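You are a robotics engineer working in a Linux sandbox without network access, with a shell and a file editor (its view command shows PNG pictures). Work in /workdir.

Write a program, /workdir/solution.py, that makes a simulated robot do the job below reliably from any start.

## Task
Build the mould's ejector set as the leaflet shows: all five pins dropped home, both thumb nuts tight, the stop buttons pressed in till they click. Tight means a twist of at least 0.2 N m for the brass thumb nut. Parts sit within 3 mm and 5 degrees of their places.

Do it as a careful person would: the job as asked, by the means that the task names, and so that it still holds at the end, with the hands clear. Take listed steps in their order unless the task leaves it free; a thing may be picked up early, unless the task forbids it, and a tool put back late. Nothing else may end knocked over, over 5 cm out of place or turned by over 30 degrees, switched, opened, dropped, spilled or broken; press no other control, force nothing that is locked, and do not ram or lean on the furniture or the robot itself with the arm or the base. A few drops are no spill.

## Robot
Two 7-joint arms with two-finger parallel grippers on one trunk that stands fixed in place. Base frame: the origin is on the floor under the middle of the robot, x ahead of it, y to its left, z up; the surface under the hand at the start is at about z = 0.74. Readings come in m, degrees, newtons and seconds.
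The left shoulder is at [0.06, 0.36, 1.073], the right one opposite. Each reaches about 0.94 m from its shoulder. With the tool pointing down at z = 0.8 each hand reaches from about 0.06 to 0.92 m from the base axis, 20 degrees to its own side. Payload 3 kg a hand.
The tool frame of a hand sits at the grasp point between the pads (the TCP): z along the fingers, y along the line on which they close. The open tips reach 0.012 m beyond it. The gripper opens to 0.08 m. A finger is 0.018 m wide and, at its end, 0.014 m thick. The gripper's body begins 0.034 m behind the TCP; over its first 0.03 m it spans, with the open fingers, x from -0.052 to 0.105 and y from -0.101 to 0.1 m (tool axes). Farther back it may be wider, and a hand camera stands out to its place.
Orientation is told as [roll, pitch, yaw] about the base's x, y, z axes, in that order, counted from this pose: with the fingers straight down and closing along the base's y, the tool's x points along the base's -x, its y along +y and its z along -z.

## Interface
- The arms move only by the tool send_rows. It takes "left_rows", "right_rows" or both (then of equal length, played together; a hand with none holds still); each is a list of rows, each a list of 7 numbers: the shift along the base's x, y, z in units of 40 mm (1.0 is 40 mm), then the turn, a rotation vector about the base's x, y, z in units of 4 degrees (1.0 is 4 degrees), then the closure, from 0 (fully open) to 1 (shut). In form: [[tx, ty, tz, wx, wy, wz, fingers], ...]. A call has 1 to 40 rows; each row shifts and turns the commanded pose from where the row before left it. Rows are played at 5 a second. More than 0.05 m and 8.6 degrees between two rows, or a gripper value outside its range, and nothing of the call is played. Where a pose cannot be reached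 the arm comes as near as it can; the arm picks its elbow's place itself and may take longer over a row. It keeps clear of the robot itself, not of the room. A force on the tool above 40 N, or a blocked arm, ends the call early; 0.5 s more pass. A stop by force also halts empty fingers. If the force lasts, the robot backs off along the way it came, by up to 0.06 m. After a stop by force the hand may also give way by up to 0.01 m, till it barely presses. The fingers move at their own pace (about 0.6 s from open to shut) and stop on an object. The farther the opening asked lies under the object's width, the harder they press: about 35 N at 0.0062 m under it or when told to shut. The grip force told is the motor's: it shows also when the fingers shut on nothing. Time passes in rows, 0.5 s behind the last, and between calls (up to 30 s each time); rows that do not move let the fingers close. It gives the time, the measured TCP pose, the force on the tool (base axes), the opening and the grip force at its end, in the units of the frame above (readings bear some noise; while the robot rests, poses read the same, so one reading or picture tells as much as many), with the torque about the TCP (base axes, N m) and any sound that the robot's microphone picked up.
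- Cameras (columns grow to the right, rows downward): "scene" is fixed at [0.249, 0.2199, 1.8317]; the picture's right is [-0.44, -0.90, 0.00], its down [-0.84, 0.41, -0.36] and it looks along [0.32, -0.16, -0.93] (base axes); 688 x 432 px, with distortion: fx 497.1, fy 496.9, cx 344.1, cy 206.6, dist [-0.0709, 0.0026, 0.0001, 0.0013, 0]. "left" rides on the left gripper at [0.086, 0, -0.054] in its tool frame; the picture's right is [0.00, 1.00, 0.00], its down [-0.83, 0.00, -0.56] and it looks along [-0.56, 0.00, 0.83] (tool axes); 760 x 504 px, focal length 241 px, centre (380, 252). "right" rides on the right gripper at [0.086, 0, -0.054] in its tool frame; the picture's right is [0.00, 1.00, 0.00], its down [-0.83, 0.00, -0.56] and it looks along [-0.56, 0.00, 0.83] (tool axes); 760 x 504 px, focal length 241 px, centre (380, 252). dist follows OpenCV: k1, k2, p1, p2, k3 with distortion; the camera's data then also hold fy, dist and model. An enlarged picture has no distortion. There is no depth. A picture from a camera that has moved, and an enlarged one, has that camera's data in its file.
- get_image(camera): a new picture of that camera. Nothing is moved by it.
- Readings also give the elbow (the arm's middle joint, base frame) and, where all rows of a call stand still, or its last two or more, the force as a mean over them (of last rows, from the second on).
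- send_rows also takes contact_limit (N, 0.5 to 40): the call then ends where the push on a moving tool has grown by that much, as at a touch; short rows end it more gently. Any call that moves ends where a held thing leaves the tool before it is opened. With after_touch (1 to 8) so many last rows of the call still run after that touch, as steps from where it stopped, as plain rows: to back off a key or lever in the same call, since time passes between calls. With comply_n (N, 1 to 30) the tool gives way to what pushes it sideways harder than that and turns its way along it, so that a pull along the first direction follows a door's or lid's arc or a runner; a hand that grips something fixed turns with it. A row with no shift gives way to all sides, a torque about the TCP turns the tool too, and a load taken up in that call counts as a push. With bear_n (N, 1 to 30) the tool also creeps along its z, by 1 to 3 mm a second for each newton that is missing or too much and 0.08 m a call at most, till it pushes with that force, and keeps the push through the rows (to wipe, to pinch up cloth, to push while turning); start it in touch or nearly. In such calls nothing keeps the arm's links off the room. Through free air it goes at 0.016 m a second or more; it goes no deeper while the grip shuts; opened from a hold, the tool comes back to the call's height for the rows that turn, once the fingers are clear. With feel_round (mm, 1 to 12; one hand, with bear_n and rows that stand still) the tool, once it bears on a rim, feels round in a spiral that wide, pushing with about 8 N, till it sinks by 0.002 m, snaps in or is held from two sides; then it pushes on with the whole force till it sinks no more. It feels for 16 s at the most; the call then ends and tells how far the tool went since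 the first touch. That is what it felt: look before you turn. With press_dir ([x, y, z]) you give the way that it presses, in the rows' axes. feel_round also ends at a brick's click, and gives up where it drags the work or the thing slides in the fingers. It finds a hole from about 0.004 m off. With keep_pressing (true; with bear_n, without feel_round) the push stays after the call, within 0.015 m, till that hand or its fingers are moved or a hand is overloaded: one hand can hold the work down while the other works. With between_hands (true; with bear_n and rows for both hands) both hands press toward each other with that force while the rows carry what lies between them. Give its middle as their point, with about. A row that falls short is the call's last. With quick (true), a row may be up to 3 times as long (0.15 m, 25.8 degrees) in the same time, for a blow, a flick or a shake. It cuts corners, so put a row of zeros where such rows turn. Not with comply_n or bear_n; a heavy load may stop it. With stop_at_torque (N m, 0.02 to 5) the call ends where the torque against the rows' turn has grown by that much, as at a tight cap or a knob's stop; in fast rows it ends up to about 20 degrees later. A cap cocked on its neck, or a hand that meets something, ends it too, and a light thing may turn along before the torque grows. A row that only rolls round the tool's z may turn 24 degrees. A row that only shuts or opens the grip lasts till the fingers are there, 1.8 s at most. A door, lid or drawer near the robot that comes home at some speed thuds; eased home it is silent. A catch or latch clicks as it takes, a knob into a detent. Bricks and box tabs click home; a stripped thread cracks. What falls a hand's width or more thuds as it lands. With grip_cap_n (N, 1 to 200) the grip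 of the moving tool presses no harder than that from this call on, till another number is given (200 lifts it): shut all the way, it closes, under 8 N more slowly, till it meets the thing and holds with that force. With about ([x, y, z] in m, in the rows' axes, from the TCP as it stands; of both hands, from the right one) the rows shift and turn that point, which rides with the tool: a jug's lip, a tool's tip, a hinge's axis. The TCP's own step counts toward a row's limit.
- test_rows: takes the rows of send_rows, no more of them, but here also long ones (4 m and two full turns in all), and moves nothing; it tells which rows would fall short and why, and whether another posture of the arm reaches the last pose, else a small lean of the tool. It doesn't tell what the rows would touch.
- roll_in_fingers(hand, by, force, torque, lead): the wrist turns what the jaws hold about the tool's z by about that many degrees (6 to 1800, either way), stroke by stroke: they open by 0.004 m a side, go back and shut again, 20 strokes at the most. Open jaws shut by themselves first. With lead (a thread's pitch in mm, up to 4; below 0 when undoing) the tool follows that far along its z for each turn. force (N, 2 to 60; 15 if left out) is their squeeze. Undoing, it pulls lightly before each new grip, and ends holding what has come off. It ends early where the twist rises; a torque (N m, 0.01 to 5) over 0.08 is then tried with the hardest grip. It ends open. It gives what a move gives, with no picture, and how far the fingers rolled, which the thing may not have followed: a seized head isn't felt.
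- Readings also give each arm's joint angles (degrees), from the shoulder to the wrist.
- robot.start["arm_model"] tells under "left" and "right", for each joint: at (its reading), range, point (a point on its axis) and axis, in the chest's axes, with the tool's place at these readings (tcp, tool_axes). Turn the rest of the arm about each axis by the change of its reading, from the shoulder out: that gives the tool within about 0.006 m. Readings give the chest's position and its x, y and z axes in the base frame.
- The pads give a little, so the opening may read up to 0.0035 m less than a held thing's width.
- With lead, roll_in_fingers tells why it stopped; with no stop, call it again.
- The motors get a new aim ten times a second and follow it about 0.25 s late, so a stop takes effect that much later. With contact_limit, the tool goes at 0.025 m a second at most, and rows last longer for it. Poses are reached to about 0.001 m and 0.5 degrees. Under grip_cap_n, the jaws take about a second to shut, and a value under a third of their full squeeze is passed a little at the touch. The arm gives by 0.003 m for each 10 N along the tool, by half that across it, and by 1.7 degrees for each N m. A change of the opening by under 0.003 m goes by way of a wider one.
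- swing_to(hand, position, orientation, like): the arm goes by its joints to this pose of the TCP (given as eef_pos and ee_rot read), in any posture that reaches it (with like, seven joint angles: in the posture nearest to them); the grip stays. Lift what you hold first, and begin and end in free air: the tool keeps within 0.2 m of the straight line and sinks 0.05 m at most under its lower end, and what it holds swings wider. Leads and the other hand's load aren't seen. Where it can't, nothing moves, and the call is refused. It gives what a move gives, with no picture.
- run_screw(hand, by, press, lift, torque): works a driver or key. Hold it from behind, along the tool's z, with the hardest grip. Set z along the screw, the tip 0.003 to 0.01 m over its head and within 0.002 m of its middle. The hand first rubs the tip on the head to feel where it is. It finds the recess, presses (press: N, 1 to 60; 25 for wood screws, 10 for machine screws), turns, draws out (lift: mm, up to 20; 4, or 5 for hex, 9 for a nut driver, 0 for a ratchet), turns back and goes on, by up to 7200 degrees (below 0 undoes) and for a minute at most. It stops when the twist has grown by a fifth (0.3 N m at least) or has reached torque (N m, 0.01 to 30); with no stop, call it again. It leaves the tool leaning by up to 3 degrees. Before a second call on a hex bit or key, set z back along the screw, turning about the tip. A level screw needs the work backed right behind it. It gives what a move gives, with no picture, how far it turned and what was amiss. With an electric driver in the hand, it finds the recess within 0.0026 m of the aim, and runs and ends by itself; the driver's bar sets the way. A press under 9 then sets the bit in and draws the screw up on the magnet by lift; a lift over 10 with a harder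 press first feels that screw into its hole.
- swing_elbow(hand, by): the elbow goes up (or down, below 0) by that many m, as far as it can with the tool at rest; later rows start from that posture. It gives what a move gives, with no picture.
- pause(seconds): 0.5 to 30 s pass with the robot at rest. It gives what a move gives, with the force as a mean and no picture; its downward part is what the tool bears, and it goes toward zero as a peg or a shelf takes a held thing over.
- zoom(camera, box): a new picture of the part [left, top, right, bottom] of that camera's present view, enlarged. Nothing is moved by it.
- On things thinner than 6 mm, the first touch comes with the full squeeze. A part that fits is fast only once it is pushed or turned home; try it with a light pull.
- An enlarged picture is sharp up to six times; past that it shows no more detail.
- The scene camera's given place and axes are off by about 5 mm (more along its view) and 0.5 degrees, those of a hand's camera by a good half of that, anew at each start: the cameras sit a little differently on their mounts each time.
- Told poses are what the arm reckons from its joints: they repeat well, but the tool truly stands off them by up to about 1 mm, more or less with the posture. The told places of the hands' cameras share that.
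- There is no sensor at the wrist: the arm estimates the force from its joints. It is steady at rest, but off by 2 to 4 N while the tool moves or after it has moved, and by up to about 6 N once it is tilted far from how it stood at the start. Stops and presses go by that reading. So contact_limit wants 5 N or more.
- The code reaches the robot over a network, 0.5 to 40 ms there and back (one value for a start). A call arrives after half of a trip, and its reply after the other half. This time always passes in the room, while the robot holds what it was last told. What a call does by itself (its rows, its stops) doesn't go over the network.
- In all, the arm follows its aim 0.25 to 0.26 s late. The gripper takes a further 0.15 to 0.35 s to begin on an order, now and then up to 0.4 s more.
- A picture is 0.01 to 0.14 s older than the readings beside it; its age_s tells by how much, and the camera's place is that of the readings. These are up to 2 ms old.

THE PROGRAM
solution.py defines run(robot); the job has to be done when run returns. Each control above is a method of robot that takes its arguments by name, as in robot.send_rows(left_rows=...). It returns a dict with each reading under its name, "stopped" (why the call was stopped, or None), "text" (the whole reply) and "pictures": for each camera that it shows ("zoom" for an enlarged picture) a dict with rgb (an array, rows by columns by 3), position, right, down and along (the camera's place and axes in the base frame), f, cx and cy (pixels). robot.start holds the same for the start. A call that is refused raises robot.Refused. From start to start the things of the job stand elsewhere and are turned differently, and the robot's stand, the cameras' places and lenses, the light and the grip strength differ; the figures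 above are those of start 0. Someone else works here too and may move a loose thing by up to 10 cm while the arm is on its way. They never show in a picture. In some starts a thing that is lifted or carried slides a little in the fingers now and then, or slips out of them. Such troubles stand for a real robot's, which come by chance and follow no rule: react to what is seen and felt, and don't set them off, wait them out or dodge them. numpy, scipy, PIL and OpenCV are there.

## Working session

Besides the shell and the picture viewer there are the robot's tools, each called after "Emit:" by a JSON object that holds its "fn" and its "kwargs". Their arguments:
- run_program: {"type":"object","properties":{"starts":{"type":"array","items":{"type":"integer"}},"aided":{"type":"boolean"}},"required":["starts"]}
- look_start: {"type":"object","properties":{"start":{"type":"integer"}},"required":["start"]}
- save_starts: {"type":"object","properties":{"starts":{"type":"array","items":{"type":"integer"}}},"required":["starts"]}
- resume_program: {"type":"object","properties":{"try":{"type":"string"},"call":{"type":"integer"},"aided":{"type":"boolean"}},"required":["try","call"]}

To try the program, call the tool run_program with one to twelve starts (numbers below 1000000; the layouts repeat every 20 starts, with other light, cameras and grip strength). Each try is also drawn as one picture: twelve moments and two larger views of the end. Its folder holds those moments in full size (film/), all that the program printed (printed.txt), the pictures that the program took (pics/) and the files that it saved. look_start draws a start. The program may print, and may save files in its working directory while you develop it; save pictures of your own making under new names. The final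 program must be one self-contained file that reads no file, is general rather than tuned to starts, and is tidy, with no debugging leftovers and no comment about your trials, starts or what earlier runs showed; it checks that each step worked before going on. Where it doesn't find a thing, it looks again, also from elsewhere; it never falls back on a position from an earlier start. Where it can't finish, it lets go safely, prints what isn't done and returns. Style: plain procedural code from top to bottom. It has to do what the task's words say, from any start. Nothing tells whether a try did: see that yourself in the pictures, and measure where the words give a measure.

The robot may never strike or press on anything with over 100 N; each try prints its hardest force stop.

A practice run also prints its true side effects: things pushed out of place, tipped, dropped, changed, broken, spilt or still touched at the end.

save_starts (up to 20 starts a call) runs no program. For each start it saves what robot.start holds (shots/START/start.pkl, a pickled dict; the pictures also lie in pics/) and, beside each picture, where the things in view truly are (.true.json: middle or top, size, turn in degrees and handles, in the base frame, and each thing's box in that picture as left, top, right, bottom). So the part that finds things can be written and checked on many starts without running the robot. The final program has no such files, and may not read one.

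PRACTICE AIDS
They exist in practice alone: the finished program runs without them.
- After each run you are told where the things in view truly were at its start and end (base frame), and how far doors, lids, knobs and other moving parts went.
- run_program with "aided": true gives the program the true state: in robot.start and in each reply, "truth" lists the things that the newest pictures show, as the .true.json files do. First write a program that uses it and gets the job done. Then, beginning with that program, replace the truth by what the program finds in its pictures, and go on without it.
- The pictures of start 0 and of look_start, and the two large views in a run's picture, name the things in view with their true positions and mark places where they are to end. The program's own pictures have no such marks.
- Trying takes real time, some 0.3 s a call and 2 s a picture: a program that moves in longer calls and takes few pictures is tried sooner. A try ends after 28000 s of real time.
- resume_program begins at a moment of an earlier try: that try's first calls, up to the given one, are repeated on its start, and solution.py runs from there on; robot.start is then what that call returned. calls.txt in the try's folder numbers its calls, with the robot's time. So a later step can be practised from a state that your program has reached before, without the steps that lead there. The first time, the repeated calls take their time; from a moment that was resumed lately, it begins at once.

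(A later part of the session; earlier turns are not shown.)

```bash
cd /workdir && cat src/a_head.py src/b_hand.py | cut -c1-200 | head -c 29000
```

```text
"""Builds the mould's ejector set: springs, red plate, pins, green plate, nuts, buttons, rails.

Lengths are in millimetres and angles in degrees. A part's frame lies at the middle of its
underside as it stands in the finished set, with x along its length. A hand's pose is
(x, y, z, yaw, pitch, roll), with the yaw counted on past 180 degrees as the wrist turns.
"""
import functools
import itertools
import re

import cv2
import numpy as np
from scipy.optimize import least_squares
from scipy.spatial.transform import Rotation

TABLE = 740.0
TABLE_LOW, TABLE_HIGH = np.array([150, -700]), np.array([1000, 700])
CORE_UNDERSIDE = TABLE + 53
CORE_TOP = TABLE + 73
RED_TOP = CORE_TOP + 42
GREEN_TOP = RED_TOP + 12
POST_TOP = CORE_TOP + 53
STUD_TOP = RED_TOP + 23
RACK_TOP = TABLE + 40
NUT_TURN = 6 * 360.0

# Places on the core plate and on the pin block, in their own frames.
POSTS = [(70, 0), (-70, 0)]
STUDS = [(27, 0), (-27, 0)]
PIN_HOLES = [(40, 17), (40, -17), (-40, 17), (-40, -17)]
BUTTON_HOLES = [(73, -16.5), (-73, 16.5)]
RAIL_LINES = [(0, 55), (0, -55)]
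DOWELS = [(55, 55), (-55, 55), (55, -55), (-55, -55)]
RACK_SLOTS = {"pin": [(-75, 25), (-25, 25), (25, 25), (75, 25)],
              "sprue": [(-60, -25)], "button": [(5, -25), (60, -25)]}

# Length, width and height of the things on the table.
SIZE = {"core": (190, 132, 73), "rack": (200, 96, 40), "red": (170, 54, 12), "green": (170, 54, 12),
        "rail": (150, 18, 62), "spring": (20, 20, 30), "nut": (25, 25, 15),
        "pin": (14, 14, 88), "sprue": (16, 16, 88), "button": (16, 16, 18), "leaflet": (420, 193, 265)}
ROUND = ("spring", "nut", "pin", "sprue", "button")
PINS = ("pin", "sprue")
PAINTED = ("spring", "red", "green")
FIXTURES = ("core", "rack")
MOVABLE = ("red", "green", "rail", "spring", "nut")
FREE_STANDING = FIXTURES + MOVABLE
LEEWAY = {"core": 90, "rack": 45}  # how far a fixture may be slid from where it stood

# A nut or a button is a round head on a thinner foot: radius, bottom and top of each.
HEADED = {"nut": [(7, 0, 5), (12.5, 5, 15)], "button": [(3, 0, 9), (8, 9, 18)]}

# The build in the leaflet's order: each part and where its frame ends up on the core plate.
STEPS = ([("spring", (x, y, CORE_TOP)) for x, y in POSTS] + [("red", (0, 0, RED_TOP - 12))]
         + [("pin", (x, y, RED_TOP - 88)) for x, y in PIN_HOLES] + [("sprue", (0, 0, RED_TOP - 88))]
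         + [("green", (0, 0, RED_TOP))] + [("nut", (x, y, GREEN_TOP)) for x, y in STUDS]
         + [("button", (x, y, GREEN_TOP - 9)) for x, y in BUTTON_HOLES]
         + [("rail", (x, y, CORE_TOP)) for x, y in RAIL_LINES])

# For each part: height of the grasp point over its frame, width held, opening to pick and to let go,
# the part that it is aimed by, how far over its seat it first meets its guide and is let go,
# and by how much the hand may stop short of that with the part in.
HANDLING = {"spring": dict(height=28, width=20, wide=38, loose=30, guide="core", entry=53, drop=0, slack=12),
            "red": dict(height=29, width=60, wide=78, loose=72, guide="core", entry=23, drop=0, slack=3),
            "pin": dict(height=73.5, width=8, wide=26, loose=22, guide="red", entry=88, drop=30, slack=5),
            "sprue": dict(height=73.5, width=10, wide=28, loose=23, guide="red", entry=88, drop=30, slack=5),
            "green": dict(height=15, width=54, wide=76, loose=66, guide="red", entry=23, drop=0, slack=3),
            "nut": dict(height=17, width=25, wide=42, loose=36, guide="green", entry=11, drop=6, slack=2.5),
            "button": dict(height=23.5, width=16, wide=32, loose=26, guide="green", entry=9, drop=0, slack=6),
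            "rail": dict(height=61, width=18, wide=40, loose=25, guide="core", entry=14, drop=0, slack=3)}

# The ways in which a thing may rest on something flat: pitch, roll, height of its middle.
# A part that is let go "tipping" falls on to its side.
RESTS = {kind: {"upright": (0, 0, height / 2)} for kind, (_, _, height) in SIZE.items()}
RESTS["spring"].update(lying=(90, 0, 10))
RESTS["rail"].update(lying=(0, 90, 9), on_end=(90, 0, 75))
RESTS["nut"].update(lying=(90, 0, 12.5), leaning=(41, 0, 10.1), on_head=(180, 0, 7.5), tipping=(100, 0, 13.6))
RESTS["button"].update(lying=(90, 0, 8), leaning=(57, 0, 6.7), on_head=(180, 0, 9), tipping=(108, 0, 10.4))

# Ways to take a part that has fallen over and to turn it: how far from its middle and, with the
# fingertips, over the ground the hand goes; the hand's yaw and pitch; the width held; and how far
# over its seat the part is then let go (None: it has to be set down and taken anew).
FALLEN = {("spring", "lying"): [(3, 1.5, 0, 45, 20, 10), (3, 1.5, 0, 35, 20, 10), (3, 1.5, 180, -24, 20, 10)],
          ("rail", "lying"): [(8, 2, 0, 35, 62, None), (6, 2, 180, -24, 62, None), (0, 2, 0, 0, 62, None)],
          ("rail", "on_end"): [(27, 66, 0, pitch, 18, None) for pitch in (45, 52, 59)] + [(0, 134, 0, 0, 18, None)],
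          ("nut", "lying"): [(6, 2, 0, 45, 25, 6), (6, 2, 0, 35, 25, 6), (5, 2, 180, -24, 25, 6)],
          ("nut", "leaning"): [(5, 3, 0, 35, 25, 6), (3, 4, 0, 20, 25, 6), (3, 4, 180, -20, 25, 6)],
          ("nut", "on_head"): [(4, 1.5, 0, 52, 25, None)],
          ("button", "lying"): [(11, 1.5, 0, 45, 16, 5), (10, 1.5, 0, 35, 16, 5), (9, 1.5, 180, -24, 16, 5)],
          ("button", "leaning"): [(9, 1.5, 0, 45, 16, 3), (7, 1.5, 0, 24, 16, 5), (7, 1.5, 180, -24, 16, 5)],
          ("button", "on_head"): [(4.5, 1.5, 0, 48, 16, None)]}

HANDS = ("left", "right")
SIDE = {"left": 1, "right": -1}
DOWN = np.diag([-1.0, 1.0, -1.0, 1.0])
CAMERA_AT = np.array([86.0, 0.0, -54.0])
CAMERA_AXES = np.array([[0, 1, 0], [-0.8266, 0, -0.5628], [-0.5628, 0, 0.8266]])
LENS = {"f": 241.0, "cx": 380.0, "cy": 252.0}

world = {}


class Trouble(Exception):
    """A step cannot be finished."""


class Mishap(Exception):
    """One attempt at a step failed; it can be tried again."""


# ---------------------------------------------------------------- frames

def frame(x, y, z, yaw=0.0, pitch=0.0, roll=0.0):
    out = np.eye(4)
    out[:3, :3] = Rotation.from_euler("xyz", [roll, pitch, yaw], degrees=True).as_matrix()
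    out[:3, 3] = x, y, z
    return out


def apply(pose, points):
    return np.asarray(points, float) @ pose[:3, :3].T + pose[:3, 3]


def inverse(pose):
    return np.linalg.inv(pose)


def heading(pose):
    return np.degrees(np.arctan2(pose[1, 0], pose[0, 0]))


def wrap(angle, period=360.0):
    return (angle + period / 2) % period - period / 2


def distance(a, b):
    return float(np.hypot(a[0] - b[0], a[1] - b[1]))


def compass(count):
    """So many directions all round, as columns."""
    angles = np.arange(count) * 2 * np.pi / count
    return np.array([np.cos(angles), np.sin(angles)])


def corners(low, high):
    return np.array(list(itertools.product(*zip(low, high))), float)


def middle_of(kind, pose):
    return apply(pose, (0, 0, SIZE[kind][2] / 2))


def about_middle(kind, x, y, z, yaw=0.0, pitch=0.0, roll=0.0):
    """The pose of a part that has its middle at x, y, z."""
    return frame(x, y, z, yaw, pitch, roll) @ frame(0, 0, -SIZE[kind][2] / 2)


def resting(kind, rest, x, y, ground, yaw):
    pitch, roll, height = RESTS[kind][rest]
    return about_middle(kind, x, y, ground + height, yaw, pitch, roll)


def twins(kind, pose):
    """All the poses that a part could as well be said to have, since it looks the same so turned."""
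    return [pose @ about_middle(kind, 0, 0, SIZE[kind][2] / 2, turn, 0, flip)
            for flip in ((0, 180) if kind in ("spring", "rail") else (0,)) for turn in range(0, 360, 10 if kind in ROUND else 180)]


def rest_of(kind, pose):
    """Which of a part's rests a pose is nearest to."""
    ups = np.array([twin[2, :3] for twin in twins(kind, pose)])
    return max(RESTS[kind], key=lambda rest: (ups @ resting(kind, rest, 0, 0, 0, 0)[2, :3]).max())


def upright(pose):
    return pose[2, 2] > 0.9995


# ---------------------------------------------------------------- the hand and what is in its way

def hand_boxes(opening):
    """The hand as boxes in the tool's frame: pads, fingers, body, plug, camera and wrist."""
    half = opening / 2
    fingers = [(9, 14, -5, 12), (10.5, 19, -13, -5), (10.5, 25, -34, -13)]
    boxes = [((-x, min(s * half, s * (half + y)), z0), (x, max(s * half, s * (half + y)), z1))
             for x, y, z0, z1 in fingers for s in (-1, 1)]
    return boxes + [((-22, -103, -50), (22, 103, -34)), ((-27, -103, -70), (27, 103, -50)),
                    ((-32, -103, -125), (32, 103, -70)), ((-52, -18, -82), (-27, 18, -44)),
                    ((72, -16, -84), (112, 16, -46)), ((27, -16, -100), (72, 16, -60)),
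                    ((-55, -55, -290), (55, 55, -105))]


def box_points(low, high, step):
    """Points on the surface of a box."""
    axes = [np.linspace(a, b, int(np.ceil((b - a) / step)) + 1) for a, b in zip(low, high)]
    grid = np.stack(np.meshgrid(*axes), -1).reshape(-1, 3)
    return grid[(np.isclose(grid, low) | np.isclose(grid, high)).any(1)]


@functools.lru_cache(maxsize=64)
def hand_points(opening):
    steps = [5] * 2 + [7] * 4 + [9, 18, 35, 10, 10, 20, 40]
    return np.concatenate([box_points(*box, step) for box, step in zip(hand_boxes(opening), steps)])


def bounds(kind):
    length, width, height = SIZE[kind]
    return (-length / 2, -width / 2, 0), (length / 2, width / 2, height)


def around(kind, pose, margin=0):
    """The corners of a thing's box, grown sideways by a margin."""
    low, high = bounds(kind)
    return apply(pose, corners(np.subtract(low, (margin, margin, 0)), np.add(high, (margin, margin, 0))))


def summit(kind, pose):
    return around(kind, pose)[:, 2].max() + (STUD_TOP - RED_TOP if kind == "red" else 0)


def columns(kind, pose):
    """A thing as upright columns: x, y, yaw, half length, half width, corner radius, top, underside.

    The hand treats a column as reaching down to the table; the cameras can see in under it.
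    """
    length, width, height = SIZE[kind]
    if not upright(pose):
        middle, (a, b), yaw = cv2.minAreaRect(around(kind, pose)[:, :2].astype(np.float32))
        return [(*middle, yaw, a / 2, b / 2, 0, summit(kind, pose), 0)]
    parts = [(0, 0, 0, 0, length / 2, height) if kind in ROUND else (0, 0, length / 2, width / 2, 0, height)]
    if kind == "leaflet":
        parts = [(0, 0, 214, 102 * (1 - k / 10), 0, 27 * (k + 1)) for k in range(10)]
    if kind == "core":
        parts += [(x, y, 0, 0, 5, POST_TOP - TABLE) for x, y in POSTS] + [(x, y, 0, 0, 4, 87) for x, y in DOWELS]
    if kind == "red":
        parts += [(x, y, 0, 0, 3, 35) for x, y in STUDS]
    under = CORE_UNDERSIDE if kind == "core" or pose[2, 3] > CORE_UNDERSIDE else 0
    return [(*apply(pose, (x, y, 0))[:2], heading(pose), a, b, r, pose[2, 3] + top, under) for x, y, a, b, r, top in parts]


def in_slot(kind, slot):
    return world["things"]["rack"][0] @ frame(*slot, 31 if kind == "button" else 6)


def loose(kind):
    """The poses of the parts of a kind that still wait to be built in."""
    racked = world["racked"].get(kind, []) if world["things"]["rack"] else []
    return world["things"][kind] + [in_slot(kind, slot) for slot in racked]


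def movables():
    """The loose parts that the hands may move about the table, as (kind, pose)."""
    return [(kind, pose) for kind in MOVABLE for pose in loose(kind)]


def wanted(kind):
    """How many things of a kind should lie about."""
    if kind in FIXTURES:
        return 1
    return sum(step[0] == kind and step not in world["built"] for step in STEPS)


def slot_under(kind, pose):
    """The slot of the pin block that a part stands in, if any."""
    slots = RACK_SLOTS.get(kind, []) if world["things"]["rack"] and upright(pose) else []
    return next((slot for slot in slots if distance(in_slot(kind, slot)[:, 3], pose[:, 3]) < 5), None)


def forget(kind, pose):
    """Strikes a part off the list of those that lie about."""
    world["things"][kind] = [other for other in world["things"][kind] if not same_place(kind, other, pose)]
    if slot_under(kind, pose) in world["racked"].get(kind, []):
        world["racked"][kind].remove(slot_under(kind, pose))


def remember(kind, pose):
    forget(kind, pose)
    if slot_under(kind, pose):
        world["racked"][kind].append(slot_under(kind, pose))
    else:
        world["things"][kind].append(pose)


def move(kind, before, after):
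    forget(kind, before)
    remember(kind, after)


def same_place(kind, a, b):
    return np.linalg.norm(middle_of(kind, a) - middle_of(kind, b)) < 15


def seat(place):
    return world["things"]["core"][0] @ frame(place[0], place[1], place[2] - TABLE)


def homes(kind):
    """The poses in which a small part may sit in the pin block or on the set, a loose nut on the start of its thread."""
    slots = [in_slot(kind, slot) for slot in RACK_SLOTS.get(kind, []) if world["things"]["rack"]]
    return slots + [frame(0, 0, HANDLING[kind]["drop"] * (step not in world["built"])) @ seat(step[1])
                    for step in STEPS if step[0] == kind and kind in HEADED]


def bodies():
    """Every thing known to be on the table or in the set, as (kind, pose)."""
    return ([(kind, pose) for kind in SIZE for pose in loose(kind)]
            + [(kind, seat(place)) for kind, place in world["built"]])


def obstacles(but=(), also=()):
    """The table and all known things as columns, without some (kind, pose) and with others added."""
    found = [(500, 0, 0, 2000, 2000, 0, TABLE, 0)]
    for kind, pose in bodies() + list(also):
        if not any(name == kind and same_place(kind, pose, other) for name, other in but):
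            found += columns(kind, pose)
    return np.array(found, float)


def beyond(points, block):
    """How far each point is from a column; below zero inside it."""
    x, y, yaw, a, b, radius, top, _ = block
    cos, sin = np.cos(np.radians(yaw)), np.sin(np.radians(yaw))
    dx, dy, over = points[..., 0] - x, points[..., 1] - y, points[..., 2] - top
    u, v = abs(dx * cos + dy * sin) - a, abs(dy * cos - dx * sin) - b
    side = np.hypot(np.maximum(u, 0), np.maximum(v, 0)) + np.minimum(np.maximum(u, v), 0) - radius
    return np.hypot(np.maximum(side, 0), np.maximum(over, 0)) + np.minimum(np.maximum(side, over), 0)


def gaps(points, blocks):
    """The least distance of the points from each column that is near them."""
    result = np.full(len(blocks), 99.0)
    reach = np.hypot(blocks[:, 3], blocks[:, 4]) + blocks[:, 5] + 30
    low, high = points.min(0), points.max(0)
    near = ((blocks[:, :2] > low[:2] - reach[:, None]) & (blocks[:, :2] < high[:2] + reach[:, None])).all(1)
    for i in np.flatnonzero(near & (blocks[:, 6] > low[2] - 30)):
        result[i] = beyond(points[points[:, 2] < blocks[i, 6] + 30], blocks[i]).min()
    return result


def ground_at(point, blocks):
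    """The height of the highest column under or round a point."""
    return blocks[(gaps(np.array([[point[0], point[1], TABLE - 1]]), blocks) < 0) & (blocks[:, 7] < point[2]), 6].max()


def middle_yaw(hand, point):
    """The yaw at which the last wrist joint is in the middle of its range."""
    return np.degrees(np.arctan2(point[1] - 360 * SIDE[hand], point[0] - 60)) - 45 * SIDE[hand]


def pose_of(hand, tool):
    roll, pitch, yaw = Rotation.from_matrix((tool @ DOWN)[:3, :3]).as_euler("xyz", degrees=True)
    middle = middle_yaw(hand, tool[:3, 3])
    return np.array([*tool[:3, 3], middle + wrap(yaw - middle), pitch, roll])


def tool_of(pose):
    return frame(*pose) @ DOWN


def lean(tool):
    return np.degrees(np.arccos(np.clip(-tool[2, 2], -1, 1)))


def strain(hand, tool):
    """A cost for how near the arm comes to the end of its reach, its fold or its wrist's turn."""
    wrist = apply(tool, (0, 0, -207)) - (60, 360 * SIDE[hand], 1073)
    along = wrist @ tool[:3, 2]
    stretch = np.hypot(np.sqrt(max(wrist @ wrist - along ** 2, 0)) - 88, along)
    twist = abs(pose_of(hand, tool)[3] - middle_yaw(hand, tool[:3, 3]))
    fold = np.hypot(wrist[0], wrist[1]) - 88 * abs(tool[2, 2])
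    if stretch > 716 or twist > 145 or fold < 195:
        return np.inf
    return (max(stretch - 660, 0) / 15) ** 2 + (max(twist - 100, 0) / 15) ** 2 + (max(230 - fold, 0) / 8) ** 2


def pose_cost(hand, tool, points, blocks):
    """A cost for a pose of the hand: infinite if it cannot be taken, small if there is room all round."""
    cost = strain(hand, tool) if lean(tool) < 70 else np.inf
    if cost == np.inf:
        return cost
    room = gaps(apply(tool, points), blocks)
    failures = sum(name == hand and distance(tool[:, 3], other[:, 3]) < 20 and np.trace(tool[:3, :3].T @ other[:3, :3]) > 2.85
                   for name, other in world["failed"])
    return np.inf if room.min() < 1 else cost + lean(tool) / 5 + 25 * failures + (np.maximum(14 - room[1:], 0) ** 2).sum() / 6


# ---------------------------------------------------------------- moving

def tool_now(hand):
    reading = world["reading"]
    roll, pitch, yaw = reading[hand + "_ee_rot"]
    return tool_of([*(1000 * np.array(reading[hand + "_eef_pos"])), yaw, pitch, roll])


def pose_now(hand):
    return pose_of(hand, tool_now(hand))


def opening_now(hand):
    return 1000 * world["reading"][hand + "_width"]


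def rows_along(hand, poses, step, turn):
    """Rows that lead through the poses in straight lines, with a short rest at each."""
    rows, closure = [], world["closure"][hand]
    for a, b in zip(poses, poses[1:]):
        count = int(np.ceil(max(np.linalg.norm(b[:3] - a[:3]) / step, abs(b[3:] - a[3:]).sum() / turn, 1e-3)))
        tools = [tool_of(a + (b - a) * k / count) for k in range(count + 1)]
        for last, tool in zip(tools, tools[1:]):
            spin = Rotation.from_matrix(tool[:3, :3] @ last[:3, :3].T).as_rotvec(degrees=True)
            rows.append([*((tool[:3, 3] - last[:3, 3]) / 40).tolist(), *(spin / 4).tolist(), closure])
        rows.append([0.0] * 6 + [closure])
    return rows


def play(hand, rows, **options):
    """Sends rows; says whether they ran to their end. A part that leaves the fingers is a mishap."""
    for first in range(0, len(rows), 40):
        before = tool_now(hand)[:3, 3]
        reply = world["robot"].send_rows(**{hand + "_rows": rows[first:first + 40]}, **options)
        world["reading"] = reply
        heard = " ".join(re.findall(r"heard:.*", reply["text"]))
        world["clicks"] += len(re.findall(r"snap|click", heard)) - heard.count("pop")
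        held = world["held"]
        if held and held["hand"] == hand and ("left the tool" in reply["text"] or opening_now(hand) < held["least"] - 1):
            world["held"], world["lost_at"] = None, (tool_now(hand)[:3, 3] + before) / 2
            raise Mishap("the %s slipped out of the fingers" % held["kind"])
        if reply["stopped"]:
            return False
    return True


def stay(hand, count, **options):
    return play(hand, [[0.0] * 6 + [world["closure"][hand]]] * count, **options)


def glide(hand, *poses, step=36, turn=8, **options):
    return play(hand, rows_along(hand, [pose_now(hand), *poses], step, turn), **options)


def raised(pose, z):
    return np.array([pose[0], pose[1], z, *pose[3:]])


def set_opening(hand, opening):
    world["closure"][hand] = float(np.clip(1 - opening / 80, 0, 1))
    stay(hand, 2)


def settle(hand, pose, tip=(0, 0, 0), within=0.3):
    """Nudges the hand until a point that rides with it is where this pose puts it."""
    for _ in range(5):
        now = pose_now(hand)
        miss = apply(tool_of(pose), tip) - apply(tool_now(hand), tip)
        if np.hypot(miss[0], miss[1]) < within:
            break
        glide(hand, now + [*(0.7 * miss), *(0.5 * (pose - now)[3:] * (abs(pose - now)[3:] > 0.3))])


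def carried_points(hand):
    points = hand_points(round(max(opening_now(hand), 80 * (1 - world["closure"][hand]))))
    held = world["held"]
    if held and held["hand"] == hand:
        points = np.r_[points, apply(held["grip"], box_points(*bounds(held["kind"]), 9))]
    return points


def route(hand, start, goal):
    """Poses that lead up, across over everything in the way, and down to the goal."""
    points, blocks = carried_points(hand), obstacles()
    if distance(start, goal) > 120:
        blocks[0, 6] += SIZE["rail"][2]  # a loose part may have been put in the way
    count = int(max(distance(start, goal) / 15, abs(goal - start)[3:].sum() / 8)) + 2
    need = np.minimum(14, 4 + np.minimum(np.arange(count), np.arange(count)[::-1]) * 4)
    for z in np.arange(min(start[2], goal[2]), 1300, 15):
        up, over_goal = raised(start, max(z, start[2])), raised(goal, max(z, goal[2]))
        across = np.linspace(up, over_goal, count)
        if all(gaps(apply(tool_of(pose), points), blocks).min() >= least for pose, least in zip(across, need)):
            break
    return [up] * int(z > start[2]) + [over_goal] * int(z > goal[2]) + [goal]


def clear_of_all(hand, pose):
    """The pose, raised till the hand and what it holds have room."""
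    points, blocks = carried_points(hand), obstacles()
    while gaps(apply(tool_of(pose), points), blocks).min() < 10:
        pose = raised(pose, pose[2] + 5)
    return pose


def park(hand):
    goal = np.array([430, 520 * SIDE[hand], 1080, 0, 0, 0], float)
    glide(hand, *route(hand, pose_now(hand), goal))


def change_to(hand):
    """Gets the other hand out of this one's way."""
    if world["busy"] != hand:
        park(world["busy"])
        world["busy"] = hand


def head_for(hand, goal):
    """Takes a hand through free air toward a pose; says whether it got there."""
    change_to(hand)
    glide(hand, *route(hand, pose_now(hand), goal))
    miss = abs(pose_now(hand) - goal)
    return miss[:3].max() < 4 and miss[3:].max() < 2


def travel(hand, goal):
    if not (head_for(hand, goal) or head_for(hand, goal)):
        world["failed"].append((hand, tool_of(goal)))
        raise Mishap("the %s hand did not get to its place" % hand)


def in_reach(hand, tool):
    """Asks the robot whether the hand can go from where it is to over this pose and down to it."""
    change_to(hand)
    pose = pose_of(hand, tool)
    rows = [row for row in rows_along(hand, [pose_now(hand), raised(pose, pose[2] + 70), pose], 150, 30) if any(row[:6])]
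    return "fall short" not in world["robot"].test_rows(**{hand + "_rows": rows})["text"]
```

```bash
cd /workdir && cat src/c_see.py | cut -c1-220 | head -c 29500
```

```text
# ---------------------------------------------------------------- pictures

def camera_view(picture, tool, correction):
    """A picture's lens with its camera's true place and axes (rows: right, down, along)."""
    axes = CAMERA_AXES @ tool[:3, :3].T
    return {"f": picture["f"], "centre": np.array([picture["cx"], picture["cy"]]),
            "at": apply(tool, CAMERA_AT) + correction[:3] @ axes,
            "axes": Rotation.from_rotvec(correction[3:], degrees=True).as_matrix().T @ axes}


def project(view, points):
    local = (np.asarray(points, float) - view["at"]) @ view["axes"].T
    return view["centre"] + view["f"] * local[..., :2] / np.maximum(local[..., 2:], 1.0)


def toward(view, pixel, z):
    """The point at height z that a pixel shows."""
    ray = np.r_[pixel - view["centre"], view["f"]] @ view["axes"]
    return view["at"] + ray * (z - view["at"][2]) / min(ray[2], -1e-3)


def sample(image, pixels):
    pixels = np.clip(pixels - 0.5, -9, 9999).astype(np.float32)
    return cv2.remap(image, pixels[..., 0], pixels[..., 1], cv2.INTER_LINEAR)


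def cover(mask, view, points):
    """Blanks out of a mask what a convex body hides."""
    hull = cv2.convexHull(np.clip(project(view, points), -5000, 5000).astype(np.int32))
    cv2.fillConvexPoly(mask, hull, 0)


def develop(hand, picture, tool, opening):
    """Makes a view of a picture: colours with the table as grey, and a mask of what the hand leaves free."""
    view = camera_view(picture, tool, world["correction"][hand])
    rgb = np.asarray(picture["rgb"], np.float32)
    if hand not in world["balance"]:
        grey = np.median(rgb[100:300, 150:610].reshape(-1, 3), axis=0)
        world["balance"][hand] = grey.mean() / grey
    free = np.ones(rgb.shape[:2], np.float32)
    for low, high in hand_boxes(opening)[:6] + [((-40, -110, -60), (20, 110, -33))]:
        cover(free, view, apply(tool, corners(low, high)))
    view.update(rgb=rgb * world["balance"][hand], free=cv2.erode(free, np.ones((7, 7))),
                raw=picture, tool=tool, hand=hand)
    return view


def look(hand, points=None, past_load=True):
    """A new view from a hand's camera, enlarged to show these points if any are given."""
    tool = tool_now(hand)
    if points is None:
        picture = world["robot"].get_image(camera=hand)["pictures"][hand]
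    else:
        whole = camera_view(LENS, tool, world["correction"][hand])
        pixels = np.clip(project(whole, points), 0, (760, 480))
        half = np.array([380, 252]) * np.clip((np.ptp(pixels, axis=0) / (760, 504)).max() + 0.03, 1 / 6, 0.99)
        middle = np.clip((pixels.min(0) + pixels.max(0)) / 2, half, (760, 504) - half)
        box = [int(round(v)) for v in (*(middle - half), *(middle + half))]
        picture = world["robot"].zoom(camera=hand, box=box)["pictures"]["zoom"]
    view = develop(hand, picture, tool, opening_now(hand))
    if world["held"] and past_load:
        cover(view["free"], view, around(world["held"]["kind"], tool @ world["held"]["grip"], 1))
    return view


def unhidden(eye, points, blocks):
    """Which of the points no column hides from an eye."""
    points = np.reshape(points, (-1, 3))
    paths = points + (eye - points) * np.linspace(0.01, 0.7, 40)[:, None, None]
    return np.all([(beyond(paths, block) > 0) | (paths[..., 2] < block[7]) for block in blocks], axis=(0, 1))


def leaflet_corners(pose):
    return apply(pose, [(x, y, z) for x in (-214, 214) for y, z in ((-100, 0), (100, 0), (0, 268))])


def overhead(view, z, step):
    """The view as seen from straight above on the plane at height z: colours, mask, and x, y of each pixel."""
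    height, width = view["free"].shape
    seen = np.array([toward(view, (u, v), z)[:2] for u in (0, width) for v in (0, height)])
    drop = view["at"][2] - z
    low = np.maximum.reduce([seen.min(0), view["at"][:2] - 1.1 * drop, TABLE_LOW])
    high = np.minimum.reduce([seen.max(0), view["at"][:2] + 1.1 * drop, TABLE_HIGH])
    high = np.maximum(high, low + 20 * step)
    grid = np.stack(np.meshgrid(np.arange(low[0], high[0], step), np.arange(low[1], high[1], step), [z]), -1)[:, :, 0]
    free = view["free"].copy()
    for leaflet in world["things"]["leaflet"]:
        cover(free, view, leaflet_corners(leaflet))
    pixels = project(view, grid)
    return sample(view["rgb"], pixels), sample(free, pixels) > 0.99, grid[..., :2]


def in_sight(view, points):
    pixels = project(view, np.reshape(points, (1, -1, 3)))
    return sample(view["free"], pixels)[0] > 0.99


def coloured(rgb, kind):
    """Mask of the pixels that have the colour of this kind of thing."""
    hue, saturation, value = cv2.split(cv2.cvtColor(cv2.GaussianBlur(rgb, (0, 0), 0.8), cv2.COLOR_RGB2HSV))
    if kind in ("core", "rail", "pin", "button"):
        return (saturation < 0.25) | (value * saturation < 25)
    middle, spread, least = {"red": (2, 15, 0.5), "green": (142, 30, 0.35), "spring": (228, 22, 0.45),
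                             "rack": (35, 14, 0.36), "nut": (44, 17, 0.48), "sprue": (40, 20, 0.4)}[kind]
    return (abs(wrap(hue - middle)) < spread) & (saturation > least) & (value * saturation > 12)


# ---------------------------------------------------------------- finding things roughly

def blobs(view, kind, z, step=1.0):
    """Patches of a kind's colour on the plane at height z: (middle, length, width, yaw, area, whole in view)."""
    rgb, free, grid = overhead(view, z, step)
    mask = (coloured(rgb, kind) & free).astype(np.uint8)
    mask = cv2.morphologyEx(mask, cv2.MORPH_CLOSE, np.ones((3, 3), np.uint8))
    inner = cv2.erode(free.astype(np.uint8), np.ones((5, 5), np.uint8), borderValue=0)
    found = []
    for outline in cv2.findContours(mask, cv2.RETR_EXTERNAL, cv2.CHAIN_APPROX_NONE)[0]:
        area = cv2.contourArea(outline) * step ** 2
        if area > 100:
            middle, (a, b), angle = cv2.minAreaRect(outline)
            whole = inner[outline[:, 0, 1], outline[:, 0, 0]].all()
            found.append((grid[0, 0] + step * np.array(middle), step * max(a, b), step * min(a, b),
                          angle if a >= b else angle + 90, area, whole))
    return found


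def find_slabs(view, kind, base=TABLE):
    """Plates and the pin block, by their colour and size."""
    length, width, height = SIZE[kind]
    slack = 45 if kind == "rack" else 20
    return [frame(*middle, base, yaw) for middle, long, wide, yaw, area, whole in blobs(view, kind, base + height - 6)
            if whole and -8 < long - length < slack and -8 < wide - width < slack and area > 0.75 * length * width]


def find_springs(view):
    return [frame(*middle, TABLE) for middle, long, wide, _, area, whole in blobs(view, "spring", TABLE + 15)
            if whole and 15 < wide < 28 and long < 60 and area > 200]


def find_nuts(view):
    """Brass discs of a nut's size with little of that colour round them."""
    rgb, free, grid = overhead(view, TABLE + 12, 1.0)
    brass = coloured(rgb, "nut").astype(np.float32)
    radius = np.hypot(*np.mgrid[-21:22, -21:22])
    ring, outside = (radius > 5) & (radius < 11.5), (radius > 17) & (radius < 21)
    score = cv2.filter2D(brass, -1, ring / ring.sum() - 1.5 * outside / outside.sum())
    score = cv2.GaussianBlur(score, (0, 0), 1.5) * cv2.erode(free.astype(np.uint8), np.ones((27, 27), np.uint8), borderValue=0)
    return [frame(*grid[i, j], TABLE) for i, j in peaks(score, 0.6, 21)]


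def peaks(score, least, apart):
    tops = np.argwhere((score >= cv2.dilate(score, np.ones((apart, apart), np.uint8))) & (score > least))
    kept = []
    for top in tops:
        if all(distance(top, other) > apart / 2 for other in kept):
            kept.append(top)
    return kept


def dark_spots(view, z):
    """Holes of about 10 mm in bare steel at height z."""
    rgb, free, grid = overhead(view, z, 1.0)
    grey = cv2.GaussianBlur(rgb.mean(2), (0, 0), 1.3)
    plain = cv2.GaussianBlur(rgb.min(2) / (rgb.max(2) + 1), (0, 0), 1.3) > 0.7
    steel = grey * plain * free
    rim = np.min([np.roll(steel, (round(7 * np.cos(a)), round(7 * np.sin(a))), (0, 1))
                  for a in np.arange(8) * np.pi / 4], axis=0)
    score = cv2.GaussianBlur(np.maximum((rim - grey) / (rim + 10), 0) * free, (0, 0), 1.0)
    return np.array([grid[i, j] for i, j in peaks(score, 0.17, 11)]).reshape(-1, 2)


def find_core(view):
    """The bare core plate, by the pattern of its five holes."""
    spots = dark_spots(view, CORE_TOP)
    pattern = [(x, y, 0) for x, y in PIN_HOLES + [(0, 0)]]
    best, least = [], 7.0
    for a, b in itertools.permutations(spots, 2):
        if abs(distance(a, b) - 87) < 4:
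            for skew in (-23, 23):
                pose = frame(*(a + b) / 2, TABLE, np.degrees(np.arctan2(*(a - b)[::-1])) + skew)
                misses = np.linalg.norm(apply(pose, pattern)[:, None, :2] - spots, axis=2).min(1)
                if np.sort(misses)[:4].sum() < least:
                    best, least = [pose], np.sort(misses)[:4].sum()
    return best


def find_rails(view):
    """Standing rails: two holes with an even steel strip between them that stands out from its sides."""
    found = []
    grey = view["rgb"].mean(2)
    for a, b in itertools.combinations(dark_spots(view, TABLE + 62), 2):
        if abs(distance(a, b) - 110) < 4:
            pose = frame(*(a + b) / 2, TABLE, np.degrees(np.arctan2(*(a - b)[::-1])))
            lines = [[(x, y, 62) for x in range(-44, 45, 4)] for y in (-14, -4, 4, 14)]
            shade = np.log(sample(grey, project(view, apply(pose, lines))) + 5)
            steps = np.median(abs(shade[[1, 2]] - shade[[0, 3]]), axis=1)
            if abs(np.diff(shade[1:3])).max() < 0.16 and steps.max() > 0.25:
                found.append(pose)
    return found


def find_leaflet(views):
    """The leaflet's pose, from where its white face borders on darker ground."""
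    along = [(x, -96.5, 0) for x in range(-200, 201, 25)]
    slope = np.array([0, 0.342, 0.940])
    sides = [[np.array([s * 210, -96.5, 0]) + k * slope for k in range(15, 280, 30)] for s in (-1, 1)]
    border = np.array(along + sides[0] + sides[1])
    inward = np.array([slope] * len(along) + [(1, 0, 0)] * len(sides[0]) + [(-1, 0, 0)] * len(sides[1]))
    shades = [np.log(cv2.GaussianBlur(view["rgb"].min(2), (0, 0), 1.0) + 10) for view in views]
    best = np.array([950.0, 0.0, -90.0])
    for span, step, gap in (((300, 420, 44), (12, 30, 4), 14), ((16, 40, 5), (3, 5, 1), 6)):
        axes = [np.arange(b - s, b + s + 0.1, d) for b, s, d in zip(best, span, step)]
        places = np.stack(np.meshgrid(axes[0], axes[1], [TABLE]), -1).reshape(-1, 1, 3)
        top = -np.inf
        for yaw in axes[2]:
            score = 0
            for view, shade in zip(views, shades):
                inner, outer = (project(view, places + apply(frame(0, 0, 0, yaw), border + s * gap * inward)) for s in (1, -1))
                seen = sample(view["free"], inner) * sample(view["free"], outer) > 0.99
                score = score + (np.clip(sample(shade, inner) - sample(shade, outer), -0.6, 0.6) * seen).sum(1)
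            if score.max() > top:
                top, best = score.max(), np.array([*places[score.argmax(), 0, :2], yaw])
    return frame(best[0], best[1], TABLE, best[2]), top


def find(view, kind):
    """The poses of the things of a kind that stand loose in this view."""
    if kind in ("red", "green", "rack"):
        found = find_slabs(view, kind)
    else:
        found = {"core": find_core, "rail": find_rails, "spring": find_springs, "nut": find_nuts}[kind](view)
    if kind in FIXTURES:
        return found
    fixed = obstacles(but=movables() + [("leaflet", pose) for pose in loose("leaflet")])
    top = [(share * SIZE[kind][0], 0, SIZE[kind][2]) for share in (-0.367, 0, 0.367)]
    return [pose for pose in found if unhidden(view["at"], apply(pose, top), fixed).all()]


def turned_like(pose, other):
    """The same pose or its twin, half a turn round, whichever is nearer to another."""
    return pose if abs(wrap(heading(pose) - heading(other))) < 90 else pose @ frame(0, 0, 0, 180)


def buttons_in_front(view, rack):
    """The pin block's pose, turned so that the black buttons are where its frame has them."""
    twins = [rack, rack @ frame(0, 0, 0, 180)]
    spots = [(x + dx, y + dy, 49) for x, y in RACK_SLOTS["button"] for dx in range(-12, 13, 3) for dy in range(-12, 13, 3)]
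    dark = [np.sort(sample(view["rgb"][..., 0].copy(), project(view, [apply(twin, spots)]))[0])[:30].mean() for twin in twins]
    return twins[int(np.argmin(dark))]


def notice(view, kinds=FREE_STANDING):
    """Brings what is known of the loose things up to date with a view."""
    for kind in kinds:
        known, found = world["things"][kind], find(view, kind)
        if kind == "core" and known:
            continue
        if kind == "rack":
            fits = [fit(view, kind, pose, (18, 18, 0, 4, 0, 0)) for pose in found]
            found = [pose for pose, share in fits if share > (0.6 if known and same_place(kind, pose, known[0]) else 0.25)]
            found = [turned_like(pose, known[0]) if known else buttons_in_front(view, pose) for pose in found]
        found = [new for new in found if all(upright(old) for old in known if same_place(kind, old, new))]
        others = [old for old in known if not any(same_place(kind, old, new) for new in found)]
        others.sort(key=lambda old: in_sight(view, around(kind, old, 5)).all())
        world["things"][kind] = (found + others)[:wanted(kind)]


# ---------------------------------------------------------------- measuring things closely

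def edges(kind, pose, eye):
    """Points on a thing's edges as seen from eye, and the edges' directions there, in its own frame."""
    found, eye = [], apply(inverse(pose), eye)
    facing = np.degrees(np.arctan2(eye[1], eye[0]))

    def line(a, b, count):
        a, b = np.array(a, float), np.array(b, float)
        found.extend((a + (b - a) * (k + 0.5) / count, (b - a) / np.linalg.norm(b - a)) for k in range(count))

    def rim(x, y, z, radius, count, span=360.0):
        for angle in np.radians(facing + span * ((np.arange(count) + 0.5) / count - 0.5)):
            found.append(((x + radius * np.cos(angle), y + radius * np.sin(angle), z), (-np.sin(angle), np.cos(angle), 0)))

    def flanks(radius, z0, z1, count):
        for side in (-1, 1):
            angle = np.radians(facing) + side * np.arccos(min(radius / max(np.hypot(eye[0], eye[1]), 1e-6), 1))
            line((radius * np.cos(angle), radius * np.sin(angle), z0), (radius * np.cos(angle), radius * np.sin(angle), z1), count)

    length, _, height = SIZE[kind]
    up, lying = pose[2, :3], abs(pose[2, 2]) < 0.7
    if kind in HEADED:
        for radius, z0, z1 in HEADED[kind]:
            for z in (z0, z1):
                rim(0, 0, z, radius - 0.7 * (radius > 12 and (eye[2] > z) == (z == z1)), int(8 + 3 * radius))
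            flanks(radius, z0, z1, int((z1 - z0) * 0.6 * np.hypot(eye[0], eye[1]) / np.linalg.norm(eye)))
        if kind == "nut":
            rim(0, 0, height * (eye[2] > 0), 3.5, 18)
        points, ways = (np.array(some, float) for some in zip(*found))
        paths = points + (eye - points) / np.linalg.norm(eye) * np.arange(1, 30)[:, None, None]
        inside = [(np.hypot(paths[..., 0], paths[..., 1]) < radius - 0.1) & (abs(2 * paths[..., 2] - z0 - z1) < z1 - z0 - 0.2)
                  for radius, z0, z1 in HEADED[kind]]
        shown = ~np.any(inside, axis=(0, 1))
        return points[shown], ways[shown]
    if kind in ROUND:
        rim(0, 0, height, length / 2, 40)
    else:
        box = corners(*bounds(kind))
        face = box[np.sort(np.argsort(box @ (up * (abs(up) == abs(up).max())))[4:])][[0, 1, 3, 2, 0]]
        face -= 0.15 * (kind == "rail") * np.sign(face - face[:4].mean(0))
        for a, b in zip(face, face[1:]):
            line(a, b, max(10, int(np.linalg.norm(b - a) / 5)))
    circles = {"core": [(x, y, 4.7) for x, y in PIN_HOLES] + [(0, 0, 5.7)],
               "red": [(x, y, 7.7) for x, y in PIN_HOLES] + [(0, 0, 8.7)] + [(x, y, 5.5) for x, y in POSTS],
               "green": [(x, y, 5.4) for x, y in POSTS] + [(x, y, 3.5) for x, y in STUDS] + [(x, y, 3.2) for x, y in BUTTON_HOLES],
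               "rail": [(55, 0, 4.6), (-55, 0, 4.6)]}
    for x, y, radius in [] if lying else circles.get(kind, []):
        rim(x, y, height, radius, 24)
    for x, y in DOWELS if kind == "core" else []:
        rim(x, y, height + 14, 3.3, 16)
    if kind in PINS and np.hypot(eye[0], eye[1]) > 0.45 * (eye[2] - height):
        rim(0, 0, 82, length / 2, 16, 160)
        rim(0, 0, 0.5, length / 2 - 3.5, 12, 130)
        flanks(length / 2 - 3, 3, 70, 16)
    return np.array([point for point, _ in found], float), np.array([way for _, way in found], float)


def hole_pixel(view, point):
    """Where in the picture the middle of a dark hole near this point is, or None if it is not round and dark."""
    grey = view["rgb"].mean(2)
    offsets = np.stack(np.meshgrid(*[np.arange(-9, 9.1, 0.25)] * 2, [0]), -1)[:, :, 0]
    radius = np.linalg.norm(offsets, axis=2)
    for _ in range(4):
        patch = sample(grey, project(view, point + offsets))
        dark, bright = np.median(patch[radius < 2.5]), np.median(patch[(radius > 7) & (radius < 9)])
        weight = np.clip((0.7 * bright + 0.3 * dark - patch) / (0.4 * (bright - dark) + 1e-6), 0, 1) * (radius < 7.5)
        if dark > 0.6 * bright or weight.sum() < 500:
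            return None
        point = point + (weight[..., None] * offsets).sum((0, 1)) / weight.sum()
    return project(view, point) if weight[radius > 6.8].sum() < 10 else None


def slopes(rgb, blur):
    """A picture's gradients across and down for each colour, and the brightness to measure them by."""
    rgb = cv2.GaussianBlur(rgb, (0, 0), blur)
    level = (cv2.GaussianBlur(rgb.max(2), (0, 0), 2 * blur) + 25) / (1.25 * np.hypot(blur, 1.0))
    return cv2.Sobel(rgb, cv2.CV_32F, 1, 0, ksize=1), cv2.Sobel(rgb, cv2.CV_32F, 0, 1, ksize=1), level


def steepness(gradients, pixels, normals):
    step = sample(gradients[0], pixels) * normals[..., :1] + sample(gradients[1], pixels) * normals[..., 1:]
    return np.linalg.norm(step, axis=-1)


def fit(view, kind, pose, spans, about=None):
    """Moves a thing's pose till its edges lie on the picture's; returns it and the share of edges met.

    spans says how far it may shift and turn (x, y, z, yaw, pitch, roll) in the frame `about`, a level
    one at its middle unless given. Edges behind the hand or another thing are left out.
    """
    about = frame(*middle_of(kind, pose)) if about is None else about
    spans = np.array(spans, float)
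    points, ways = edges(kind, pose, view["at"])
    shown = unhidden(view["at"], apply(pose, points), obstacles(but=[(kind, pose)]))
    if shown.sum() < 12:
        return pose, 0.0
    points, ways, free = points[shown], ways[shown], view["free"]
    local = apply(inverse(about) @ pose, points)
    way = project(view, apply(pose, points + 0.1 * ways)) - project(view, apply(pose, points))
    normals = way[:, ::-1] * (1, -1) / (np.linalg.norm(way, axis=1, keepdims=True) + 1e-9)
    per_mm = view["f"] / np.maximum((apply(pose, points) - view["at"]) @ view["axes"][2], 20)

    def pixels_at(shifts):
        turns = Rotation.from_euler("xyz", shifts[:, :2:-1], degrees=True).as_matrix()
        return project(view, apply(about, local @ turns.transpose(0, 2, 1) + shifts[:, None, :3]))

    lever = np.r_[1, 1, 1, [np.radians(np.linalg.norm(local, axis=1).max())] * 3]
    shift, reach = np.zeros(6), np.where(spans * lever > 1.5, spans, 0)
    while (reach * lever).max() > 1.0:
        step = max((reach * lever).max() / 8, 0.5)
        axes = [s + np.linspace(-r, r, 2 * int(np.ceil(r * k / step)) + 1) for s, r, k in zip(shift, reach, lever)]
        shifts = np.stack(np.meshgrid(*axes), -1).reshape(-1, 6)
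        gradients, scores = slopes(view["rgb"], max(0.45 * step * np.median(per_mm), 0.8)), []
        for some in np.array_split(shifts, len(shifts) // 1000 + 1):
            pixels = pixels_at(some)
            strength = steepness(gradients, pixels, normals) / (sample(gradients[2], pixels) + 1e-6)
            scores.append(np.where(sample(free, pixels) > 0.99, strength / (strength + 0.2), 0.25).mean(1))
        shift = shifts[np.concatenate(scores).argmax()]
        reach = np.minimum(reach, 1.5 * step / lever) * (step > 0.6)

    gradients, movable, share = slopes(view["rgb"], 0.9), spans > 0, 0.0
    grain = np.median(np.linalg.norm(gradients[0], axis=2) / gradients[2])
    for reach in (1.2, 0.7, 0.5):
        pixels = pixels_at(shift[None])[0]
        offsets = np.maximum(reach * per_mm, 2.0)[:, None] * np.linspace(-1, 1, 41)
        strength = steepness(gradients, pixels[:, None] + offsets[..., None] * normals[:, None], normals[:, None])
        strength /= sample(gradients[2], pixels[:, None]) + 1e-6
        best = strength.argmax(1)
        peak = strength.max(1)
        tops = np.maximum(strength - 0.8 * peak[:, None], 0) * (abs(np.arange(41) - best[:, None]) < 8) + 1e-12
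        targets = pixels + ((tops * offsets).sum(1) / tops.sum(1))[:, None] * normals
        visible = sample(free, pixels[None])[0] > 0.99
        met = visible & (best > 0) & (best < 40) & (peak > max(0.1, 3.5 * grain))
        if met.sum() < 12:
            return pose, 0.0

        def misses(values):
            shift[movable] = values
            return ((pixels_at(shift[None])[0] - targets) * normals).sum(1) / per_mm

        weights = met * peak / (peak + 0.15)
        solved = least_squares(lambda v: np.r_[weights * misses(v), 0.15 * v / spans[movable]], shift[movable],
                               loss="cauchy", f_scale=0.15)
        if (abs(solved.x) > 1.5 * spans[movable] + 1).any():
            return pose, 0.0
        close = met & (abs(misses(solved.x)) < np.maximum(0.45, 0.8 / per_mm))
        share = close.sum() / max(visible.sum(), 0.3 * len(shown))
    return about @ frame(*shift) @ inverse(about) @ pose, share


def likeness(view, kind, pose):
    """How clearly a picture shows the edges of a thing in this pose: their mean over a neutral mark, and their length."""
    points, ways = edges(kind, pose, view["at"])
    pixels = project(view, apply(pose, points))[None]
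    along = project(view, apply(pose, points + ways)) - pixels[0]
    length = np.linalg.norm(along, axis=1) + 1e-9
    gradients = slopes(view["rgb"], max(0.3 * view["f"] / np.linalg.norm(pose[:3, 3] - view["at"]), 0.5))
    across, lengthwise = (steepness(gradients, pixels, way / length[:, None])[0] for way in (along[:, ::-1] * (1, -1), along))
    clarity = np.maximum(across - lengthwise, 0) / (across + 0.05 * sample(gradients[2], pixels)[0] + 1e-9)
    shown = unhidden(view["at"], apply(pose, points), obstacles(but=[(kind, other) for other in loose(kind)]))
    return np.average((clarity - 0.35) * shown * in_sight(view, apply(pose, points)), weights=length), length.sum()


def patches(view, kind):
    """The convex outlines, in pixels, of the patches of a kind's colour."""
    mask = (coloured(view["rgb"], kind) * view["free"]).astype(np.uint8)
    mask = cv2.morphologyEx(mask, cv2.MORPH_OPEN, np.ones((3, 3), np.uint8))
    gap = 2 * int(view["f"] / 200) + 3
    mask = cv2.morphologyEx(mask, cv2.MORPH_CLOSE, np.ones((gap, gap), np.uint8))
    outlines = cv2.findContours(mask, cv2.RETR_EXTERNAL, cv2.CHAIN_APPROX_SIMPLE)[0]
    return [cv2.convexHull(outline)[:, 0] + 0.5 for outline in outlines if cv2.contourArea(outline) > 60]


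def fit_outline(view, kind, pose, outline, movable):
    """Moves a painted part's pose till it fills an outline; returns it and the mean misfit."""
    ways, body = compass(48), corners(*bounds(kind))
    if kind == "spring":
        body = np.array([(r * x, r * y, z) for r, z in ((8.5, 0), (10, 2), (10, 28), (8.5, 30)) for x, y in ways.T])
    about, shift = frame(*middle_of(kind, pose)), np.zeros(6)
    per_mm = view["f"] / max((about[:3, 3] - view["at"]) @ view["axes"][2], 20)
    inner = cv2.erode(view["free"], np.ones((9, 9)), borderValue=0)
    shown = sample(inner, outline[(outline @ ways).argmax(0)][None])[0] > 0.99
    outermost = apply(pose, body)[(project(view, apply(pose, body)) @ ways).argmax(0)]
    shown &= unhidden(view["at"], outermost, obstacles(but=[(kind, other) for other in loose(kind)]))
    if shown.sum() < 18:
        return pose, np.inf

    def moved(values):
        shift[movable] = values
        return about @ frame(*shift) @ inverse(about) @ pose

    def misses(values):
        reach = (project(view, apply(moved(values), body)) @ ways).max(0) - (outline @ ways).max(0)
        return np.r_[reach[shown] / per_mm, 0.01 * values]

    solved = least_squares(misses, np.zeros(len(movable)), loss="soft_l1", f_scale=0.4, max_nfev=30)
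    return moved(solved.x), abs(solved.fun[:shown.sum()]).mean()


def refine(view, kind, pose, reach):
    """A loose part's exact pose in a close view, or None if it is not within reach of where it was."""
    turns = kind not in ROUND or not upright(pose)
    level = abs(pose[2, :3]).max() > 0.999
    if kind == "spring" or (kind in PAINTED and not level):
        middle = project(view, middle_of(kind, pose))
        outlines = sorted(patches(view, kind), key=lambda outline: distance(outline.mean(0), middle))
        if not outlines:
            return None
        seen, misfit = fit_outline(view, kind, pose, outlines[0], [0, 1, 3][:2 + turns])
        return seen if misfit < 0.8 and distance(seen[:, 3], pose[:, 3]) < 2 * reach else None
    seen, share = fit(view, kind, pose, (reach, reach, 0, turns * 0.6 * reach, 0, 0))
    if kind in HEADED:
        return seen if share > 0.6 or likeness(view, kind, seen)[0] > 0.2 else None
    return seen if share > (0.6 if kind == "rail" else 0.45) else None


# ---------------------------------------------------------------- finding a part that has strayed

def grounds():
    """The heights of the flat tops on which a part could have landed."""
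    tops = [pose[2, 3] + SIZE[kind][2] for kind, pose in bodies() if SIZE[kind][1] > 50 and kind != "leaflet" and upright(pose)]
    return sorted({TABLE, *np.round(tops)})


def study(view, kind, outline, blocks):
    """The pose of the painted part that fills an outline: at rest on something flat, or else leaning."""
    middle, (a, b), angle = cv2.minAreaRect(outline.astype(np.float32))
    way = np.array([np.cos(np.radians(angle + 90 * (a < b))), np.sin(np.radians(angle + 90 * (a < b)))])
    options = [(None, np.inf)]
    for ground, (rest, (_, _, height)) in itertools.product(grounds(), RESTS[kind].items()):
        point, ahead = (toward(view, middle + k * way, ground + height) for k in (0, 1))
        if abs(ground_at(point, blocks) - ground) < 2:
            turns = kind not in ROUND or rest != "upright"
            pose = resting(kind, rest, *point[:2], ground, turns * np.degrees(np.arctan2(*(ahead - point)[1::-1])))
            options.append(fit_outline(view, kind, pose, outline, [0, 1, 3][:2 + turns]))
    pose, misfit = min(options, key=lambda option: option[1])
    if pose is not None and kind != "spring" and (misfit > 0.8 or refine(view, kind, pose, 3) is None):
        pose, misfit = fit_outline(view, kind, pose, outline, [0, 1, 2, 3, 4, 5])
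    return pose if misfit < 1 and middle_of(kind, pose)[2] > TABLE else None


def hunt(view, kind, rest, ground, step=1.2, sight=(0, 0, 1)):
    """The poses, best first, at which a view shows edges like those of a part in this rest on this ground.

    sight points from the part toward the camera.
    """
    sight, plane = np.divide(sight, sight[2]), min(2 * RESTS[kind][rest][2], 8 if kind in ROUND else np.inf)
    rgb, free, grid = overhead(view, ground + plane, step)
    across, down, level = slopes(rgb, 1.0)
    steep = np.array([np.linalg.norm(down * cos - across * sin, axis=2) / level for cos, sin in compass(24).T[:12].tolist()])
    steep = np.maximum(steep - np.roll(steep, 6, 0), 0)
    border = int(max(SIZE[kind]) * (1 + np.linalg.norm(sight[:2])) / step)
    steep = np.pad(steep / (steep + 0.15) * free, ((0, 0), (border, border), (border, border))).astype(np.float32)
    best, turn = np.zeros(free.shape, np.float32), np.zeros(free.shape)
    for yaw in range(0, 180, 2) if kind not in ROUND else range(0, 360, 6 if rest in ("lying", "leaning") else 360):
        pose = resting(kind, rest, 0, 0, -plane, yaw)
        points, ways = edges(kind, pose, 1e4 * sight)
        points, ways = (some - some[:, 2:] * sight for some in (apply(pose, points), ways @ pose[:3, :3].T))
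        places = np.round(points / step).astype(int) + border
        lines = np.round(np.degrees(np.arctan2(ways[:, 1], ways[:, 0])) / 15).astype(int) % 12
        weights = np.linalg.norm(ways, axis=1) / np.linalg.norm(ways, axis=1).sum()
        score = sum(weight * steep[k, y:y + free.shape[0], x:x + free.shape[1]]
                    for k, weight, (x, y, _) in zip(lines, weights.tolist(), places))
        turn[score > best] = yaw
        best = np.maximum(best, score)
    found = sorted(peaks(best, 0.3, 11), key=lambda top: -best[tuple(top)])
    return [resting(kind, rest, *grid[i, j], ground, turn[i, j]) for i, j in found[:6]]


def lumps(view, kind, ground):
    """Points over a ground that have edges all round them at a nut's or button's radius, as (score, point)."""
    rgb, free, grid = overhead(view, ground + 8, 1.0)
    across, down, level = slopes(rgb, 1.0)
    radius, sides = SIZE[kind][0] // 2, []
    
```

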